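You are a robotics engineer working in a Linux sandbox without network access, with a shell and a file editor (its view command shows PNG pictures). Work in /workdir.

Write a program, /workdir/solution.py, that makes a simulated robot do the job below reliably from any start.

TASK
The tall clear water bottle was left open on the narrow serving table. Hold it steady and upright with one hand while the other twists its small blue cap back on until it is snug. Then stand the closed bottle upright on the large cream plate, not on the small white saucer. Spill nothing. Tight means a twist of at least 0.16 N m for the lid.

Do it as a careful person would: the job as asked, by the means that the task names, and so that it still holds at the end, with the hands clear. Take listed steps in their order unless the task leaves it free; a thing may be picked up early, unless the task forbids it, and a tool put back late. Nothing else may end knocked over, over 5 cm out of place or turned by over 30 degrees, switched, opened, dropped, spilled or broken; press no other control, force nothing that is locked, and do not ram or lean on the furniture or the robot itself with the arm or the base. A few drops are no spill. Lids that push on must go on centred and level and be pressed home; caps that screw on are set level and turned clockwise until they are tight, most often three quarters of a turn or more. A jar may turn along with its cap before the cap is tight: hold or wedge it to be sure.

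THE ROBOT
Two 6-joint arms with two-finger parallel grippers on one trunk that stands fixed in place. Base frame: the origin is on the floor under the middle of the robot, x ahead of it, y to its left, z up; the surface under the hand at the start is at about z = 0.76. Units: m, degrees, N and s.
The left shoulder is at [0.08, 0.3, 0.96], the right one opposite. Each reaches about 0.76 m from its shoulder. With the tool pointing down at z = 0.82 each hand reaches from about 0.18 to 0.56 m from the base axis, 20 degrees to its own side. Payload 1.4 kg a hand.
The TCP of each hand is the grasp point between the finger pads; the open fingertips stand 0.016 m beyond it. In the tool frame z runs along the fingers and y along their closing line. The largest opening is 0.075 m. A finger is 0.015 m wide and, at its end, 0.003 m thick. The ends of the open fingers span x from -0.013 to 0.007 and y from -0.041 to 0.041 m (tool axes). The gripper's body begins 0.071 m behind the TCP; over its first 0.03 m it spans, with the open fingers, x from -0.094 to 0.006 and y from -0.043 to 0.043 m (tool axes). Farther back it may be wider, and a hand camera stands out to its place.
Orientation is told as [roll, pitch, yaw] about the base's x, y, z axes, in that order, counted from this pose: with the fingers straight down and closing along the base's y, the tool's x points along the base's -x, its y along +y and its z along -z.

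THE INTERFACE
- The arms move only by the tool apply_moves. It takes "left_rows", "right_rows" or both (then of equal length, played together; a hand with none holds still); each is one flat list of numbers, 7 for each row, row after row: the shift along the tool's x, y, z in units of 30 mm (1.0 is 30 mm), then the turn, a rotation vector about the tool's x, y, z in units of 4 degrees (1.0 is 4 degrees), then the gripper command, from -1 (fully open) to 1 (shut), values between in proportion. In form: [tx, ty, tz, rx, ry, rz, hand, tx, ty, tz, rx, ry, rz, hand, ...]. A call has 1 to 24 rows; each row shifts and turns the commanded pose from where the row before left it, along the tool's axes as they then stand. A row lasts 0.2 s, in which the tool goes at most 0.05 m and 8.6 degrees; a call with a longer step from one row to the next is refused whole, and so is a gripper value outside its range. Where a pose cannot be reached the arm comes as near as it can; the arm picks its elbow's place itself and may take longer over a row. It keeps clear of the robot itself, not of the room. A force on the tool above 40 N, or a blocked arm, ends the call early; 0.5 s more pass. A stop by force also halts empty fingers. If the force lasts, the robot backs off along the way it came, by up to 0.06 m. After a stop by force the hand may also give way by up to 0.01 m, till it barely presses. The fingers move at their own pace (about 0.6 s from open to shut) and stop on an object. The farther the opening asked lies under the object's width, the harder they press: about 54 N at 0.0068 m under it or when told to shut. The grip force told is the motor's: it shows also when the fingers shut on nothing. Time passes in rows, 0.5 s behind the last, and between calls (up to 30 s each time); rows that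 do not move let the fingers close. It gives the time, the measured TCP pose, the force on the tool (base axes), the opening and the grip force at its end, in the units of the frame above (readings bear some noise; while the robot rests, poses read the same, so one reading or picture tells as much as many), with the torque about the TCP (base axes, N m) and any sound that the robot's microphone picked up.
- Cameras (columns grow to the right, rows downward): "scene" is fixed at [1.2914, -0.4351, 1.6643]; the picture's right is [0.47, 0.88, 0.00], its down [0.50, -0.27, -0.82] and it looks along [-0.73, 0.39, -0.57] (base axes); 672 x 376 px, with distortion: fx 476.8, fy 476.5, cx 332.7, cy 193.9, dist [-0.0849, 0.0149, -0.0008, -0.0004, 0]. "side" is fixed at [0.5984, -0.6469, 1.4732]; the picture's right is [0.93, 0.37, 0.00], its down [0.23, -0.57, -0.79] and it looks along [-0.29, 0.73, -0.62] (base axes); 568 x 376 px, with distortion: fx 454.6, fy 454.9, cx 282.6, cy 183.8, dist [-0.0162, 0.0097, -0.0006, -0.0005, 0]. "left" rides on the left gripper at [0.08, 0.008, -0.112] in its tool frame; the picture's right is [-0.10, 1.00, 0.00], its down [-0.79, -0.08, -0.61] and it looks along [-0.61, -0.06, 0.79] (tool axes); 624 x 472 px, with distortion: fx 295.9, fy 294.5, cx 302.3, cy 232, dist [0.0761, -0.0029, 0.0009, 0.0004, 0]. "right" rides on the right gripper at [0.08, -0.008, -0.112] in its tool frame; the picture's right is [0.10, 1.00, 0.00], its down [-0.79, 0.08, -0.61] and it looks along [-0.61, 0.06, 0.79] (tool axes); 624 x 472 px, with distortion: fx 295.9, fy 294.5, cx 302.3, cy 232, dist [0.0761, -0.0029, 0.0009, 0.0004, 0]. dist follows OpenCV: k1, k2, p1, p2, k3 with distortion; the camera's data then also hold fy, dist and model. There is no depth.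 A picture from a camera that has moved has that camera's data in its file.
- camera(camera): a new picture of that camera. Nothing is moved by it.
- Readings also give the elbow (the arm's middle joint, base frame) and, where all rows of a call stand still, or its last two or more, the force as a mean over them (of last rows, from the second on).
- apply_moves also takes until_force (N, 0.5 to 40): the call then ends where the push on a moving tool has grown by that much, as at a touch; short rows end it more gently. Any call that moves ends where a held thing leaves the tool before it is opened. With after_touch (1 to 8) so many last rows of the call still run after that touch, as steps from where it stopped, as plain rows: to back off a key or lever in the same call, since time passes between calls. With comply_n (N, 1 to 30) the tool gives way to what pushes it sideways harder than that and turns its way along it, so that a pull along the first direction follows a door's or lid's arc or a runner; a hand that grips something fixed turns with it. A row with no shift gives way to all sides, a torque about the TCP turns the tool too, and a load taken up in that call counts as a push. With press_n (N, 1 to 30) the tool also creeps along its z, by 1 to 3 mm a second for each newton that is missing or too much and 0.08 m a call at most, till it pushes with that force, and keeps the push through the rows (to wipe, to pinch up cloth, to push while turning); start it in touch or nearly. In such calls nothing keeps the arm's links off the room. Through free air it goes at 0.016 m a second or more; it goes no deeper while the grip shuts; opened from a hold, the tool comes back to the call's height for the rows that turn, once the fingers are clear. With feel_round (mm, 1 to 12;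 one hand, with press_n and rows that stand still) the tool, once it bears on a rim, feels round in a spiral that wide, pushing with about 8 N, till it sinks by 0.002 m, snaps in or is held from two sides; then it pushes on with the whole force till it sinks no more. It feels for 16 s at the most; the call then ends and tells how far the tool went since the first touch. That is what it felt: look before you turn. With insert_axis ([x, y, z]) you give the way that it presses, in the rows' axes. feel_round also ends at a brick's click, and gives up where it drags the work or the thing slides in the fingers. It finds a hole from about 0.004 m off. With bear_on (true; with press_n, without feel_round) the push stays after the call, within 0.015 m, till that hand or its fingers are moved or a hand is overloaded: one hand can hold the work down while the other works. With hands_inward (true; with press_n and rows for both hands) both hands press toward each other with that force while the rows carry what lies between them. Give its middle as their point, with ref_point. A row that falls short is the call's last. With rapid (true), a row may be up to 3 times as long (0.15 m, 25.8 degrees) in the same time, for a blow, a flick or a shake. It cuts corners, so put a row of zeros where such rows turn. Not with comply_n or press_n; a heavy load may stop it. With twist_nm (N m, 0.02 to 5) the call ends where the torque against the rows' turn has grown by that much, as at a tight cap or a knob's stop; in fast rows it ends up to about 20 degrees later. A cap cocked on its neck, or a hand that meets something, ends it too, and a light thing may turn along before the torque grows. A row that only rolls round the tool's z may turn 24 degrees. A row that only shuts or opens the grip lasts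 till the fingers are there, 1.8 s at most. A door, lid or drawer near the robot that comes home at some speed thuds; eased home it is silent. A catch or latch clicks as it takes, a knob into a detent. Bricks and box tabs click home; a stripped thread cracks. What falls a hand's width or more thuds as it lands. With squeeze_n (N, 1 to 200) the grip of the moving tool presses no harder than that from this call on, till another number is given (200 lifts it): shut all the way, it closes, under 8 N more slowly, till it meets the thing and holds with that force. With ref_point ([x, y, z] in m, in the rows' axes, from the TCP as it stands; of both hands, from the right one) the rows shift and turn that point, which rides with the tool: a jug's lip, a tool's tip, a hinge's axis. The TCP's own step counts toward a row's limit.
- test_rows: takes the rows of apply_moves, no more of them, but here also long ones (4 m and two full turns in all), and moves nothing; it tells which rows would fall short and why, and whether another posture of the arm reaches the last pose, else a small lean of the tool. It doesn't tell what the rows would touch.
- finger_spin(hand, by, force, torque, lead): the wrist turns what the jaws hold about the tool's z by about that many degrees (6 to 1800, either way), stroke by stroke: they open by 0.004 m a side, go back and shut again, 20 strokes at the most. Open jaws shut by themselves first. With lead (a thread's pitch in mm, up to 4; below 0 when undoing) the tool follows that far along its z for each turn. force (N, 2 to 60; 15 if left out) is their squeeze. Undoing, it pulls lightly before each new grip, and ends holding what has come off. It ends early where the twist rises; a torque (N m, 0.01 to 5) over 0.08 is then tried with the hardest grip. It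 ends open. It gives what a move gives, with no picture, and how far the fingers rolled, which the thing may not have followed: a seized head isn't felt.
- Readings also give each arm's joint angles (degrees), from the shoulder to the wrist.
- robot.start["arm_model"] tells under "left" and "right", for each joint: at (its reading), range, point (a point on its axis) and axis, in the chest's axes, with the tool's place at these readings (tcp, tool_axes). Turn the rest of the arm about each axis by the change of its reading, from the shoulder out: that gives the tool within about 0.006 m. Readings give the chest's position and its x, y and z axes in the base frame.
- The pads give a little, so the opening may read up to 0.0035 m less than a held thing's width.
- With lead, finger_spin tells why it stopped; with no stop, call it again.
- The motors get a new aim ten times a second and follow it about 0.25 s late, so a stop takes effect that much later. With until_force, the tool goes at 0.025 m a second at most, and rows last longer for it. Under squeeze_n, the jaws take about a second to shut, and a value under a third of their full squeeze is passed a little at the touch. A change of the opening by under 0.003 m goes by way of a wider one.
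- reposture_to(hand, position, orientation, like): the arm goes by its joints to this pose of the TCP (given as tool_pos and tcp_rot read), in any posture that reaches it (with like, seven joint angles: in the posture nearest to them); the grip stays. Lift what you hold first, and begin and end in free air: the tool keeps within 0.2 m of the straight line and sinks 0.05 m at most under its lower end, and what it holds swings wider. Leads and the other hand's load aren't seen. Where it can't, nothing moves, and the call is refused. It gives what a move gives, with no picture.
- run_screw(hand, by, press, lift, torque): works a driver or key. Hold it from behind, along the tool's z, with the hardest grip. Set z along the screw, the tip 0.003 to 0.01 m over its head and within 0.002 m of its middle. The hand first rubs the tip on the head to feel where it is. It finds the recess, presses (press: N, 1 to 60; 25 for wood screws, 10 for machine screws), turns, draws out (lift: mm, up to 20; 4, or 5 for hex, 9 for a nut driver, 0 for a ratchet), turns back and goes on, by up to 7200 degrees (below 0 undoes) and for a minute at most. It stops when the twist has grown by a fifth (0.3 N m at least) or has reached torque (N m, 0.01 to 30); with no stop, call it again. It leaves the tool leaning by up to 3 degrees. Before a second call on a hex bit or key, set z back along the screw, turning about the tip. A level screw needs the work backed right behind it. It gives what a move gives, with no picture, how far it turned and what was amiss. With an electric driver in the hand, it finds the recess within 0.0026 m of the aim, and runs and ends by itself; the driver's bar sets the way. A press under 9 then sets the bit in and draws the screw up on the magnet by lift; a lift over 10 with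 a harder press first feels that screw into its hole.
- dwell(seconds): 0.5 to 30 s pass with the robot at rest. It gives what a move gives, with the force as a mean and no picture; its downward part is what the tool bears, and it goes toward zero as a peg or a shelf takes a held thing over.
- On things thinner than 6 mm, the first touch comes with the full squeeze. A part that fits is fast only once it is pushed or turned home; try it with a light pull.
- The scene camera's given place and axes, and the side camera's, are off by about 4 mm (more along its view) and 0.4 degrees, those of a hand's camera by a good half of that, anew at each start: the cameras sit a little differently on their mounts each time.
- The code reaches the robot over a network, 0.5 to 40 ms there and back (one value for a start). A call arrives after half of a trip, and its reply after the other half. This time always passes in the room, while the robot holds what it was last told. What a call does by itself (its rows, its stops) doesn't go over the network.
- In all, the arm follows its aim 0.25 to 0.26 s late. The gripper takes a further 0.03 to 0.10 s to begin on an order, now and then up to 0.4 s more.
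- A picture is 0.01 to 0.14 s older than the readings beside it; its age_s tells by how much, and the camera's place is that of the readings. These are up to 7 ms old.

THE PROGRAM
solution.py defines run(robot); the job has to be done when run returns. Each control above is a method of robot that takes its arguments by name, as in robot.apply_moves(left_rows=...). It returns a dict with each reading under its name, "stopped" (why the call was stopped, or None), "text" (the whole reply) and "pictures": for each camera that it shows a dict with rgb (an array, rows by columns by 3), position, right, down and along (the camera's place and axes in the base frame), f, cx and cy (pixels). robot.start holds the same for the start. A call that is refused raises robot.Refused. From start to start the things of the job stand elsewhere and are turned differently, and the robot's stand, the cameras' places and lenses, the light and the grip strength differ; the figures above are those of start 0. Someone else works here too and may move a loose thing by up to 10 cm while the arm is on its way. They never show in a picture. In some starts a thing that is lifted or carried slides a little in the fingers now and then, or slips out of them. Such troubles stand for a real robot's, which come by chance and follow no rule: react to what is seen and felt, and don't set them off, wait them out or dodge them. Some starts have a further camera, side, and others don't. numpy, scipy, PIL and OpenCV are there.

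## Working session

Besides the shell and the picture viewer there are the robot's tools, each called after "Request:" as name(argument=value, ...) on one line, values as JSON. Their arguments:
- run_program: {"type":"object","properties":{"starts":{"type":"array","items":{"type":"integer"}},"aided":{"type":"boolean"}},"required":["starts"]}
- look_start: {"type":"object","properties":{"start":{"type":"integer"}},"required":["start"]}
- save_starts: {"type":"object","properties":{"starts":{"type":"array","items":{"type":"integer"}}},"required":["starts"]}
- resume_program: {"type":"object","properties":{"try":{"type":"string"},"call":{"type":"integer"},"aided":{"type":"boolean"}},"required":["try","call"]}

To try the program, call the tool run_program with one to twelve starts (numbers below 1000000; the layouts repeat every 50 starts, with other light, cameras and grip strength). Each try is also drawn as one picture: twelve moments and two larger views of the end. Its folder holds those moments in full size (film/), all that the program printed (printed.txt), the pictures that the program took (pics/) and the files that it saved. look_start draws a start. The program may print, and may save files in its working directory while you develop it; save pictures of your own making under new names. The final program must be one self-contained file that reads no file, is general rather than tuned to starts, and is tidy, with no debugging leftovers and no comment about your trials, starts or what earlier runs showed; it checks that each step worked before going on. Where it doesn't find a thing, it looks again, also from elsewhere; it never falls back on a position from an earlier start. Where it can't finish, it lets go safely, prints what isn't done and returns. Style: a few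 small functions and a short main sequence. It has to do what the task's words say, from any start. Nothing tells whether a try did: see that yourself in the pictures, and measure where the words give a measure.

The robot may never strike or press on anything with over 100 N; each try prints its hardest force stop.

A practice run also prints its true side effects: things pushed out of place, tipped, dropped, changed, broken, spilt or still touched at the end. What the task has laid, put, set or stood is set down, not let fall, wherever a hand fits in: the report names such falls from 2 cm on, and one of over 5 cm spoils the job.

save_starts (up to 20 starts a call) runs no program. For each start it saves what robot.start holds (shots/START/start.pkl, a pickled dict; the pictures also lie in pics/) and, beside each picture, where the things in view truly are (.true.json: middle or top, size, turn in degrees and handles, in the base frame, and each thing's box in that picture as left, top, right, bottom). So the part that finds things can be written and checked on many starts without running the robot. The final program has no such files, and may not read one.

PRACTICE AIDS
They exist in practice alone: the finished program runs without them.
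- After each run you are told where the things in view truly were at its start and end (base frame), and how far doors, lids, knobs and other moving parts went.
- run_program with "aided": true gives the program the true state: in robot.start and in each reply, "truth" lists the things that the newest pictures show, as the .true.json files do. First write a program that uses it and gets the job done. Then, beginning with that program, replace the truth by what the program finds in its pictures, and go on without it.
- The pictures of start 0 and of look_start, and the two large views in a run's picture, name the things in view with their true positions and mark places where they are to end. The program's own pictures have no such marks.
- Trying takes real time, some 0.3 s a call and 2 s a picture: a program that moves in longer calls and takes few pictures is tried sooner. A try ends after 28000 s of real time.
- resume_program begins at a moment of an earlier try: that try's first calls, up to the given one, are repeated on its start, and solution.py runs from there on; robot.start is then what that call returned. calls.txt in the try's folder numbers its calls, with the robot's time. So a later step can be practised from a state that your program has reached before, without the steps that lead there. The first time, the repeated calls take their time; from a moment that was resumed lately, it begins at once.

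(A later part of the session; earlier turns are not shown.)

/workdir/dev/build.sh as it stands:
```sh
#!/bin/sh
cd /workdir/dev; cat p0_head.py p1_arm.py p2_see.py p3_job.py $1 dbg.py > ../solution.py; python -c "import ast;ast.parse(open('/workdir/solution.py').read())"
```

View /workdir/dev/o.png

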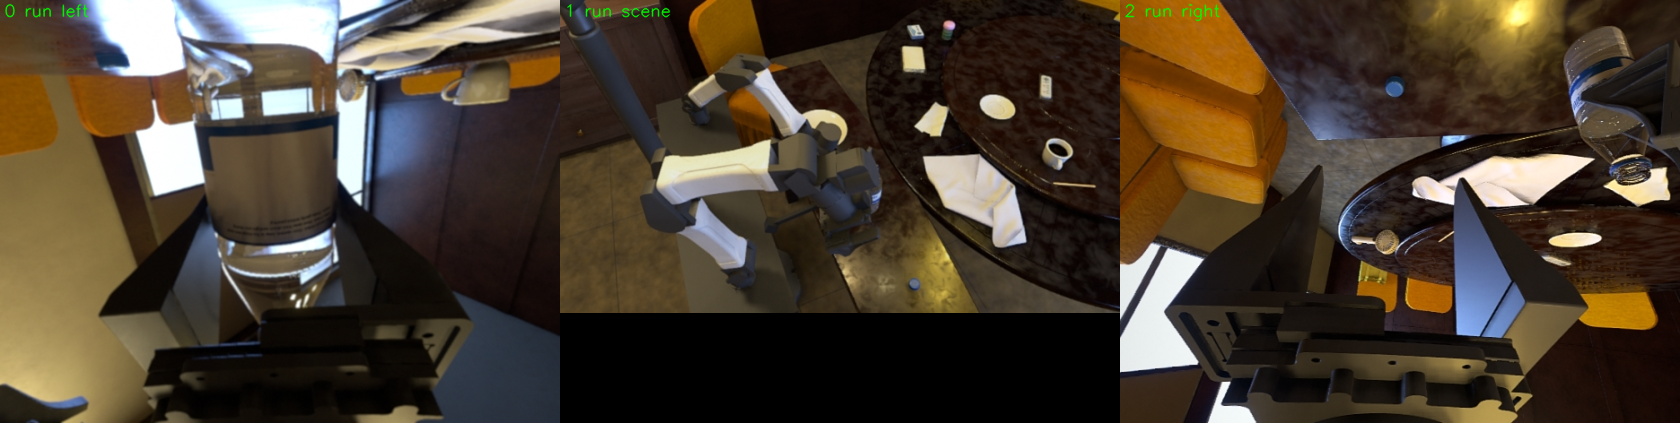

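View /workdir/runs/026_start153/film.png

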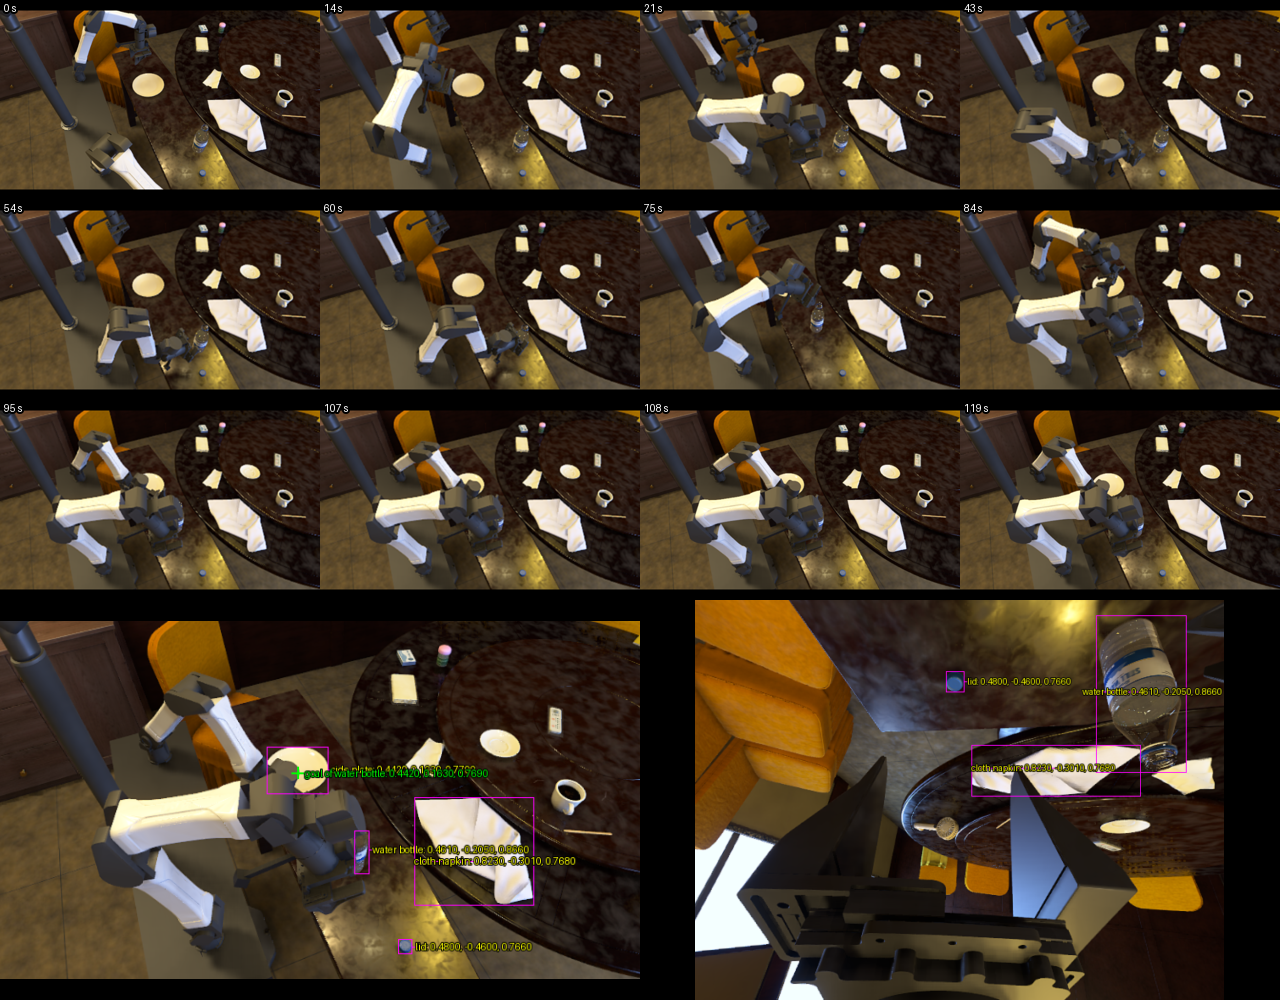

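```bash
cd /workdir/runs; for r in 011_start102 011_start105 011_start133 012_start133 013_start133 014_start133; do echo == $r; grep -h -i -B3 -A3 "block" $r/printed.txt $r/notes.txt 2>/dev/null | cut -c1-260 | head -24; ls $r | tr '\n' ' '; done
```

```text
== 011_start102
calls.pkl calls.txt film film.png log.pkl pics printed.txt solution.py == 011_start105
calls.pkl calls.txt film film.png log.pkl pics printed.txt solution.py == 011_start133
[40 p12 59s] before B[0.528,-0.107,0.866]t0 C[0.480,-0.204,0.766]t0y-90.0
[41 p12 61s] grip 0.064 [0.513,-0.110,0.878] B[0.527,-0.108,0.867]t0 C[0.480,-0.204,0.766]t0y-90.0
[41 p12 61s] plan [0.490,-0.140,0.760] [0.490,-0.050,0.760]
  TEXT 43 carry 65.9 stopped in row 5 (left hand): the arm was blocked; the commanded pose is now the measured one ['stops so far: 1', 'stopped in row 5 (left hand): the arm was blocked; the commanded pose is now the measured one']
[43 p12 66s] lifted [-0.003,0.003,-0.027] B[0.523,-0.105,0.868]t4 C[0.480,-0.204,0.766]t0y-90.0
  TEXT 44 carry 68.4 None ['stops so far: 1']
[44 p12 68s] carried [0.011,-0.012,0.020] B[0.513,-0.062,0.913]t6 C[0.480,-0.204,0.766]t0y-90.0
  TEXT 45 set_down 71.4 stopped in row 9 (left hand): the arm was blocked; the commanded pose is now the measured one ['stops so far: 2', 'stopped in row 9 (left hand): the arm was blocked; the commanded pose is now the measured one']
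  TEXT 46 set_down 72.6 None ['stops so far: 2']
[46 p12 73s] down [0.490,-0.050,0.875] [0.003,-0.006,0.005] [-1.400,-1.200,-0.100] B[0.505,-0.055,0.867]t2 C[0.480,-0.204,0.766]t0y-90.0
  TEXT 47 take_cap 73.6 None ['stops so far: 2']
--
  TEXT 64 take_cap 95.0 None ['stops so far: 2']
  TEXT 65 run 98.1 None ['stops so far: 2']
  TEXT 66 run 99.9 None ['stops so far: 2']
  TEXT 67 carry 103.2 stopped in row 10 (left hand): the arm was blocked; the commanded pose is now the measured one ['stops so far: 3', 'stopped in row 10 (left hand): the arm was blocked; the commanded pose is now the measured one']
  TEXT 68 carry 106.8 None ['stops so far: 3']
[68 p17 107s] lifted [0.009,-0.006,0.020] B[0.511,-0.055,0.913]t4 C[0.367,-0.351,1.005]t1y-110.0
  TEXT 69 carry 109.2 None ['stops so far: 3']
calls.pkl calls.txt film film.png log.pkl pics printed.txt solution.py == 012_start133
  TEXT 2 run 65.9 stopped in row 13 (left hand): the arm was blocked; the commanded pose is now the measured one []
one 4.4 STOP [-2.,2.,2.] lag 0 0.0 0.867 3
  TEXT 3 run 70.0 stopped in row 14 (left hand): the arm was blocked; the commanded pose is now the measured one []
side STOP [12.,25.,1.] lag 0 0.0 0.868 4
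  TEXT 4 run 73.8 stopped in row 13 (left hand): the arm was blocked; the commanded pose is now the measured one []
tiny STOP [16.,28.,2.] lag 0 0.0 0.868 3
down  [5.,3.,1.] lag 7 1.0 0.867 1
  TEXT 6 run 79.8 stopped in row 15 (left hand): the arm was blocked; the commanded pose is now the measured one []
one 5.5 STOP [3.,1.,19.] lag 0 0.0 0.883 0
  TEXT 7 run 83.7 stopped in row 13 (left hand): the arm was blocked; the commanded pose is now the measured one []
side STOP [19.,18.,22.] lag 0 0.0 0.887 1
  TEXT 8 run 87.3 stopped in row 12 (left hand): the arm was blocked; the commanded pose is now the measured one []
tiny STOP [22.,23.,21.] lag 0 0.0 0.886 1
down  [5.,4.,1.] lag 6 0.5 0.867 1
  TEXT 10 run 92.6 stopped in row 11 (left hand): the arm was blocked; the commanded pose is now the measured one []
one 4.4 STOP [0.,4.,2.] lag 0 0.0 0.867 2
  TEXT 11 run 96.1 stopped in row 12 (left hand): the arm was blocked; the commanded pose is now the measured one []
side STOP [15.,22.,2.] lag 0 0.0 0.867 2
  TEXT 12 run 99.5 stopped in row 11 (left hand): the arm was blocked; the commanded pose is now the measured one []
tiny STOP [18.,26.,2.] lag 0 0.0 0.867 2
down  [3.,5.,2.] lag 6 0.8 0.867 1
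step 2  [5.,1.,10.] lag 15 2.1 0.874 2
  TEXT 15 run 103.9 stopped in row 2 (left hand): the arm was blocked; the commanded pose is now the measured one []
step 3 STOP [2.,3.,0.] lag 0 0.0 0.867 0
calls.pkl calls.txt film film.png log.pkl printed.txt solution.py == 013_start133
calls.pkl calls.txt film film.png log.pkl pics printed.txt solution.py == 014_start133
calls.pkl calls.txt film film.png log.pkl pics printed.txt solution.py 
```

```bash
cd /workdir/dev && ./build.sh && wc -l p0_head.py p1_arm.py p2_see.py p3_job.py dbg.py && cat p0_head.py p1_arm.py
```

```text
   56 p0_head.py
  117 p1_arm.py
  187 p2_see.py
  454 p3_job.py
   48 dbg.py
  862 total
"""Screw the cap onto the open water bottle, then stand the bottle on the large plate."""
from functools import lru_cache

import cv2
import numpy as np
from scipy.optimize import least_squares
from scipy.spatial.transform import Rotation

UP = np.array([0.0, 0.0, 1.0])
TOOL_DOWN = np.diag([-1.0, 1.0, -1.0])
TABLE = 0.76
JOINT_STIFFNESS = np.array([80, 80, 80, 10, 10, 10])


class Trouble(Exception):
    """A step that did not work."""


# ---------------------------------------------------------------- geometry

def unit(v):
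    return v / (np.linalg.norm(v, axis=-1, keepdims=True) + 1e-12)


def turn(degrees):
    return Rotation.from_rotvec(np.radians(degrees)).as_matrix()


def angles(matrix):
    return np.degrees(Rotation.from_matrix(matrix).as_rotvec())


def facing(yaw, pitch):
    """Tool axes with the fingers heading along yaw and pointing pitch degrees below level."""
    return turn(yaw * UP) @ turn([0, pitch - 90, 0]) @ TOOL_DOWN


def yaw_of(rot):
    return float(np.degrees(np.arctan2(-rot[0, 1], rot[1, 1])))


def pitch_of(rot):
    return float(np.degrees(np.arctan2(-rot[2, 2], -rot[2, 0])))


def heading(yaw):
    return turn(yaw * UP)[:, 0]


def at_height(p, z):
    return np.array([p[0], p[1], z])


def apart(a, b):
    return float(np.hypot(a[0] - b[0], a[1] - b[1]))


# ---------------------------------------------------------------- moving

class Arm:
    """One arm: keeps track of its commanded pose and commands only what its joints can reach."""

    def __init__(self, robot, name):
        self.robot, self.name, self.grip = robot, name, -1.0
        model, chest = robot.start["arm_model"][name], np.array(robot.start["chest position"])
        joints = [i for i, axis in enumerate(model["axis"]) if any(axis)]
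        self.zero, limits, points, axes = (np.array(model[key], float)[joints] for key in ("at", "range", "point", "axis"))
        self.limits = np.array([limits[:, 0] + [3, 3, 20, 3, 3, 3], limits[:, 1] - 3])
        self.points, self.axes = points + chest, unit(axes)
        self.tcp_zero = model["tcp"] + chest
        self.rot_zero = Rotation.from_matrix(np.transpose(model["tool_axes"])).as_matrix()
        self.base = at_height(self.points[0], 0)
        self.read(robot.start)
        self.aim, self.aim_rot = self.goal, self.goal_rot = self.pos, self.rot

    def read(self, reply):
        self.pos = np.array(reply[self.name + "_tool_pos"])
        self.rot = Rotation.from_euler("xyz", reply[self.name + "_tcp_rot"], degrees=True).as_matrix() @ TOOL_DOWN
        self.gap = reply[self.name + "_finger_gap"]
        self.force, self.moment = np.array(reply[self.name + "_wrist_force"]), np.array(reply[self.name + "_moment"])

    def bearing(self, p):
        return float(np.degrees(np.arctan2(p[1] - self.base[1], p[0] - self.base[0])))

    def polar(self, radius, yaw, z):
        return self.base + radius * heading(yaw) + z * UP

    def chain(self, joints):
        """Tool position, tool axes and Jacobian at these joint angles."""
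        rot, shift, points, axes = np.eye(3), np.zeros(3), [], []
        for point, axis, step in zip(self.points, self.axes, turn(self.axes * (joints - self.zero)[:, None])):
            points.append(rot @ point + shift)
            axes.append(rot @ axis)
            rot, shift = rot @ step, shift + rot @ (point - step @ point)
        tcp = rot @ self.tcp_zero + shift
        return tcp, rot @ self.rot_zero, np.c_[np.cross(axes, tcp - np.array(points)), axes].T

    def posture(self, pos, rot):
        """The joint angles that come nearest to a pose, and by how much (m) they miss it."""
        weights = np.array([1, 1, 1, 0.3, 0.3, 0.3])

        def miss(joints):
            reached, reached_rot, _ = self.chain(joints)
            return weights * np.r_[reached - pos, np.radians(angles(reached_rot @ rot.T))]

        swing = self.zero[0] + self.axes[0, 2] * (self.bearing(pos) - self.bearing(self.tcp_zero))
        fit = least_squares(miss, np.clip([swing, 35, 105, 0, 90, 0], *self.limits), bounds=self.limits, max_nfev=30,
                            jac=lambda joints: np.radians(weights[:, None] * self.chain(joints)[2]), gtol=1e-10)
        return fit.x, np.linalg.norm(fit.fun)

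    def reaches(self, pos, rot, spare=4):
        joints, miss = self.posture(pos, rot)
        return miss < 0.001 and np.abs(self.limits - joints).min() > spare

    def play(self, poses, **options):
        """Command a list of poses, one a row. Returns why the robot stopped early, or None."""
        for first in range(0, len(poses), 24):
            rows, aim, aim_rot = [], self.aim, self.aim_rot
            for pos, rot in poses[first:first + 24]:
                pos, rot, _ = self.chain(self.posture(pos, rot)[0])
                rows += [*(aim_rot.T @ (pos - aim) / 0.03), *(angles(aim_rot.T @ rot) / 4), self.grip]
                aim, aim_rot = pos, rot
            reply = self.robot.apply_moves(**{self.name + "_rows": [float(v) for v in rows]}, **options)
            self.read(reply)
            if reply["stopped"] or "out of reach" in reply["text"]:
                self.aim, self.aim_rot = self.pos, self.rot
                return reply["stopped"]
            self.aim, self.aim_rot = aim, aim_rot
        return None

    def arc(self, pos, rot, to_pos, to_rot):
        """The way between two poses round the arm's base: its length, its turn and the pose at a share of it."""
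        begin, end = (np.array([apart(p, self.base), self.bearing(p), p[2]]) for p in (pos, to_pos))
        swing = end[1] - begin[1]
        twist = angles(rot.T @ turn(-swing * UP) @ to_rot)
        return (np.linalg.norm((end - begin) * [1, np.radians(max(begin[0], end[0])), 1]),
                np.linalg.norm(rot @ twist + swing * UP),
                lambda share: (self.polar(*(begin + share * (end - begin))), turn(share * swing * UP) @ rot @ turn(share * twist)))

    def glide(self, pos, rot, speed=0.15, **options):
        """Ease the commanded pose to a new one."""
        length, degrees, along = self.arc(self.aim, self.aim_rot, pos, rot)
        count = int(1 + 1.5 * max(length / speed / 0.2, degrees / 7))
        t = np.arange(1, count + 1) / count
        return self.play([along(share) for share in t * t * (3 - 2 * t)], **options)

    def braced(self, pos, rot, load):
        """The pose to command so that the soft joints hold a load (N) at this pose."""
        jacobian = self.chain(self.posture(pos, rot)[0])[2]
        sag = jacobian @ (jacobian[2] * load / JOINT_STIFFNESS)
        return pos + sag[:3], turn(np.degrees(sag[3:])) @ rot

    def move(self, pos, rot=None, **options):
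        self.goal, self.goal_rot = pos, self.goal_rot if rot is None else rot
        if stop := self.glide(self.goal, self.goal_rot, **options):
            raise Trouble(stop)

    def reach(self, pos, rot=None, **options):
        """Go to a pose in free air and work off what friction has left of the way."""
        self.move(pos, rot, **options)
        for _ in range(3):
            shift, twist = pos - self.pos, angles(self.goal_rot @ self.rot.T)
            if np.linalg.norm(shift) < 0.0012 and np.linalg.norm(twist) < 0.7:
                break
            self.glide(self.aim + 0.8 * shift, turn(0.7 * twist) @ self.aim_rot)

    def fingers(self, grip, **options):
        self.grip = grip
        self.play([(self.aim, self.aim_rot)], **options)

    def look(self):
        return View(self.robot.camera(camera=self.name)["pictures"][self.name])
```

```bash
cd /workdir/dev && cat p2_see.py
```

```text
# ---------------------------------------------------------------- seeing
# A pose is (x, y, z, lean_x, lean_y): the foot of a round thing and the slant of its axis.
# Pixels and picture directions are complex numbers, column + 1j * row.

class View:
    """A picture, with the means to score how well the outlines of round things lie on its edges."""

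    def __init__(self, picture, doubt=0.025):
        self.lens, self.doubt = picture, doubt
        self.origin = np.array(picture["position"], float)
        self.axes = np.array([picture[key] for key in ("right", "down", "along")], float)
        rgb = picture["rgb"].astype(np.float32)
        colour = np.log(rgb + 15)
        self.layers = {"light": colour.mean(2), "blue": colour[..., 2] - colour[..., 0], "tint": (rgb[..., 2] - rgb[..., 0]) / 100}

    def table_poses(self):
        """Upright poses on the table within the arms' range, about three pixels apart."""
        lens = self.lens
        rows, columns = np.mgrid[0:lens["rgb"].shape[0]:3, 0:lens["rgb"].shape[1]:3].reshape(2, -1)
        rays = np.c_[(columns - lens["cx"]) / lens["f"], (rows - lens["cy"]) / lens["fy"], np.ones(len(rows))] @ self.axes
        rays = rays[rays[:, 2] < -0.1]
        feet = self.origin + rays * (TABLE - self.origin[2]) / rays[:, 2:]
        feet = feet[(feet[:, 0] > -0.1) & (np.hypot(feet[:, 0], abs(feet[:, 1]) - 0.3) < 0.85)][:30000]
        return np.c_[feet, np.zeros((len(feet), 2))]

    def lathe(self, poses, radius, height, angle):
        """Pixels of points on round things; angle 0 faces the camera and rising angles run anticlockwise."""
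        foot, axis = poses[:, :3] - self.origin, axis_of(poses)
        side = unit(np.cross(foot, axis))
        frame = np.float32(np.stack([foot, axis, np.cross(side, axis), side]) @ self.axes.T).transpose(0, 2, 1)[..., None]
        radius, height, angle = np.float32(radius), np.float32(height), np.float32(np.radians(angle))
        x, y, depth = frame[0] + height * frame[1] + radius * np.cos(angle) * frame[2] + radius * np.sin(angle) * frame[3]
        x, y, lens = x / np.maximum(depth, 1e-3), y / np.maximum(depth, 1e-3), self.lens
        square = np.minimum(x * x + y * y, 2)
        bend = 1 + square * (float(lens["dist"][0]) + square * float(lens["dist"][1]))
        return x * bend * float(lens["f"]) + float(lens["cx"]) + 1j * (y * bend * float(lens["fy"]) + float(lens["cy"]))

    def flanks(self, poses, low, high, count=6):
        """Pixels of the two silhouette lines of a cone, given by (radius, height) at its ends."""
        radius, height = np.linspace(low, high, count).T
        away = self.origin - poses[:, None, :3]
        taper = (high[0] - low[0]) / (high[1] - low[1])
        cosine = (radius + taper * (away[..., 2] - height)) / np.hypot(away[..., 0], away[..., 1])
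        angle = np.degrees(np.arccos(np.clip(cosine, -0.9, 0.9)))
        return self.lathe(poses, radius, height, angle), self.lathe(poses, radius, height, -angle)[:, ::-1]

    def mean(self, pixels, layer):
        return sample(self.layers[layer], pixels).mean(1)

    @lru_cache(16)
    def edges(self, layer, blur, power, faint):
        image = cv2.GaussianBlur(self.layers[layer], (0, 0), 0.8)
        slope = (cv2.Sobel(image, -1, 1, 0) + 1j * cv2.Sobel(image, -1, 0, 1)) / 8
        field = (slope / np.hypot(abs(slope), faint)) ** power
        return cv2.GaussianBlur(np.dstack([field.real, field.imag]), (0, 0), blur)

    def match(self, curves, layer, blur, signed=True, faint=0.04):
        """-1..1 for each curve: how far the layer has an edge along it (if signed: rising to its left)."""
        power, step = 1 if signed else 2, np.diff(curves)
        field = sample(self.edges(layer, blur, power, faint), curves[:, 1:] - step / 2)
        normal = (-1j * step / (abs(step) + 1e-9)) ** power
        return (field[..., 0] * normal.real + field[..., 1] * normal.imag).mean(1)


def sample(image, pixels):
    return cv2.remap(image, np.float32(pixels.real), np.float32(pixels.imag), cv2.INTER_LINEAR)


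def axis_of(pose):
    return unit(np.concatenate([pose[..., 3:5], np.ones_like(pose[..., :1])], -1))


NEAR_ARC = np.linspace(-65, 65, 8)
BODY = [((0.0304, 0.01), (0.0304, 0.058)), ((0.0315, 0.062), (0.0315, 0.13)), ((0.029, 0.14), (0.014, 0.18))]


def bottle_outline(view, poses, blur):
    return np.mean([view.match(line, "light", blur, signed=False) for cone in BODY for line in view.flanks(poses, *cone)], 0)


def bottle_from_afar(view, poses, blur):
    """The bottle's outline, with a pale label that has a blue lower border."""
    low, high = (view.lathe(poses, 0.0315, height, NEAR_ARC) for height in (0.0625, 0.1085))
    sides = sum(view.match(line, "light", blur) for line in view.flanks(poses, (0.0315, 0.07), (0.0315, 0.108), 4))
    label = sides - view.match(high, "light", blur) + view.match(view.lathe(poses, 0.0315, 0.059, NEAR_ARC), "blue", blur)
    below, pale, above = (view.mean(view.lathe(poses, radius, height, NEAR_ARC[2:6]), "light")
                          for radius, height in ((0.03, 0.035), (0.0315, 0.092), (0.022, 0.16)))
    return (0.6 * bottle_outline(view, poses, blur) + 0.1 * label) * np.clip(0.7 + 2 * (pale - np.minimum(below, above)), 0.7, 1)


def bottle_close(view, poses, blur):
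    """The bottle's outline, with both edges of the blue borders of its label."""
    foot, band, line = (view.lathe(poses, 0.0315, height, NEAR_ARC) for height in (0.061, 0.064, 0.1075))
    label = view.match(foot, "blue", blur) + sum(
        sign * (view.match(arc, "light", blur) - view.match(arc, "blue", blur)) for sign, arc in ((1, band), (-1, line)))
    return 0.55 * bottle_outline(view, poses, blur) + 0.09 * label


def cap_lying(view, poses, blur):
    """A blue disc: the near half of its lower rim and the far half of its upper one."""
    angle = np.r_[np.linspace(-90, 90, 9), np.linspace(90, 270, 9), -90]
    outline = view.lathe(poses, CAP_RADIUS, np.r_[[0] * 9, [CAP_HEIGHT] * 9, 0], angle)
    inside = view.mean(view.lathe(poses, 0.008, 0.008, np.arange(0, 360, 60)), "blue")
    return view.match(outline, "blue", blur, faint=0.08) * np.clip(0.7 + inside, 0, 1)


def drum(view, poses, blur, radius, low, high):
    """The near lower rim and the sides of a blue cylinder."""
    angle = np.r_[-115, -100, [-85] * 3, np.linspace(-85, 85, 13), [85] * 3, 100, 115]
    height = np.interp(range(len(angle)), [2, 5, 17, 20], [high, low, low, high])
    return view.match(view.lathe(poses, radius, height, angle), "tint", blur, faint=0.15)


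def cap_held(view, poses, blur):
    return drum(view, poses, blur, 0.0154, 0, 0.012)


def neck_open(view, poses, blur):
    """The blue ring round the bottle's neck; the pose is that of the mouth above it."""
    inner = view.lathe(poses, 0.0139, -0.011, np.linspace(-100, 100, 17))
    return (drum(view, poses, blur, 0.016, -0.0145, -0.011) - view.match(inner, "tint", blur, faint=0.15)) / 2


def neck_capped(view, poses, blur):
    """The ring and the cap above it; the pose is that of the mouth."""
    return drum(view, poses, blur, 0.0157, -0.0145, 0.004)


def plate_lying(view, poses, blur):
    """A pale disc of the large plate's size."""
    return view.match(view.lathe(poses, 0.099, 0.02, np.linspace(0, 360, 33)), "light", blur, faint=0.08)


CAP_RADIUS, CAP_HEIGHT = 0.016, 0.013
CLUTTER = {bottle_from_afar: 0.48, cap_lying: 0.66, plate_lying: 0.6}


def fit(view, thing, guess, sideways, along, up=0.0, lean=0.0, count=2000):
    """The best pose of a thing within the given distances (m) and lean (degrees) of a guess, and its score."""
    ahead = unit((guess[:3] - view.origin) * [1, 1, 0])
    across, lean = np.cross(UP, ahead), np.radians(lean)
    spread = np.zeros((5, 5))
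    spread[:3, :3], spread[3:, 3:] = [sideways * across, along * ahead, up * UP], lean * np.eye(2)
    random = np.random.default_rng(0)
    poses = guess + random.uniform(-1, 1, (4 * count, 5)) @ spread
    for stage, blur in enumerate((3, 2, 2, 1, 1, 1, 0.5, 0.5, 0.5)):
        scores = thing(view, poses, blur)
        best = poses[np.argsort(-scores)[:max(count // 40 >> stage, 4)]]
        shape = np.r_[0.12 * 0.6 ** stage * spread, (best - best.mean(0)) / np.sqrt(4 * len(best))]
        poses = np.r_[best, random.permutation(np.resize(best, (count, 5))) + random.normal(size=(count, len(shape))) @ shape]
    return best[0], float(scores.max())


@lru_cache(48)
def sightings(view, thing, most=3):
    """The likeliest places of a thing on the table in one view, as (foot, score)."""
    poses, found = view.table_poses(), []
    scores = thing(view, poses, 2) if len(poses) else []
    while len(poses) and len(found) < most:
        peak = poses[np.argmax(scores)]
        size = np.linalg.norm(peak[:3] - view.origin)
        pose, score = fit(view, thing, peak, 0.01 * size, 0.03 * size, 0.4 * view.doubt, 100 * view.doubt, count=200)
        found.append((pose[:3], score))
        others = np.linalg.norm(poses - peak, axis=1) > 0.05
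        poses, scores = poses[others], scores[others]
    return found


def locate(views, thing, near=None):
    """The place on the table that the views agree on best for a thing, or None."""
    floor = CLUTTER[thing]
    seen = [(foot, (score - floor) ** 2, view) for view in views for foot, score in sightings(view, thing)
            if score > floor and (near is None or apart(foot, near) < 0.17)]
    groups = [[max(close, key=lambda sight: sight[1]) for view in views
               if (close := [sight for sight in seen if sight[2] is view and apart(sight[0], foot) < 0.06])]
              for foot, _, _ in seen]
    best = max(groups, key=lambda group: sum(vote for _, vote, _ in group), default=[])
    if sum(vote for _, vote, _ in best) < 0.03:
        return None
    weights = [vote / view.doubt ** 2 for _, vote, view in best]
    return at_height(np.average([foot for foot, _, _ in best], 0, weights), TABLE)


def fixed_views(robot):
    return [View(robot.camera(camera=name)["pictures"][name], doubt=0.012)
            for name in ("scene", "side") if name in robot.start["pictures"]]
```

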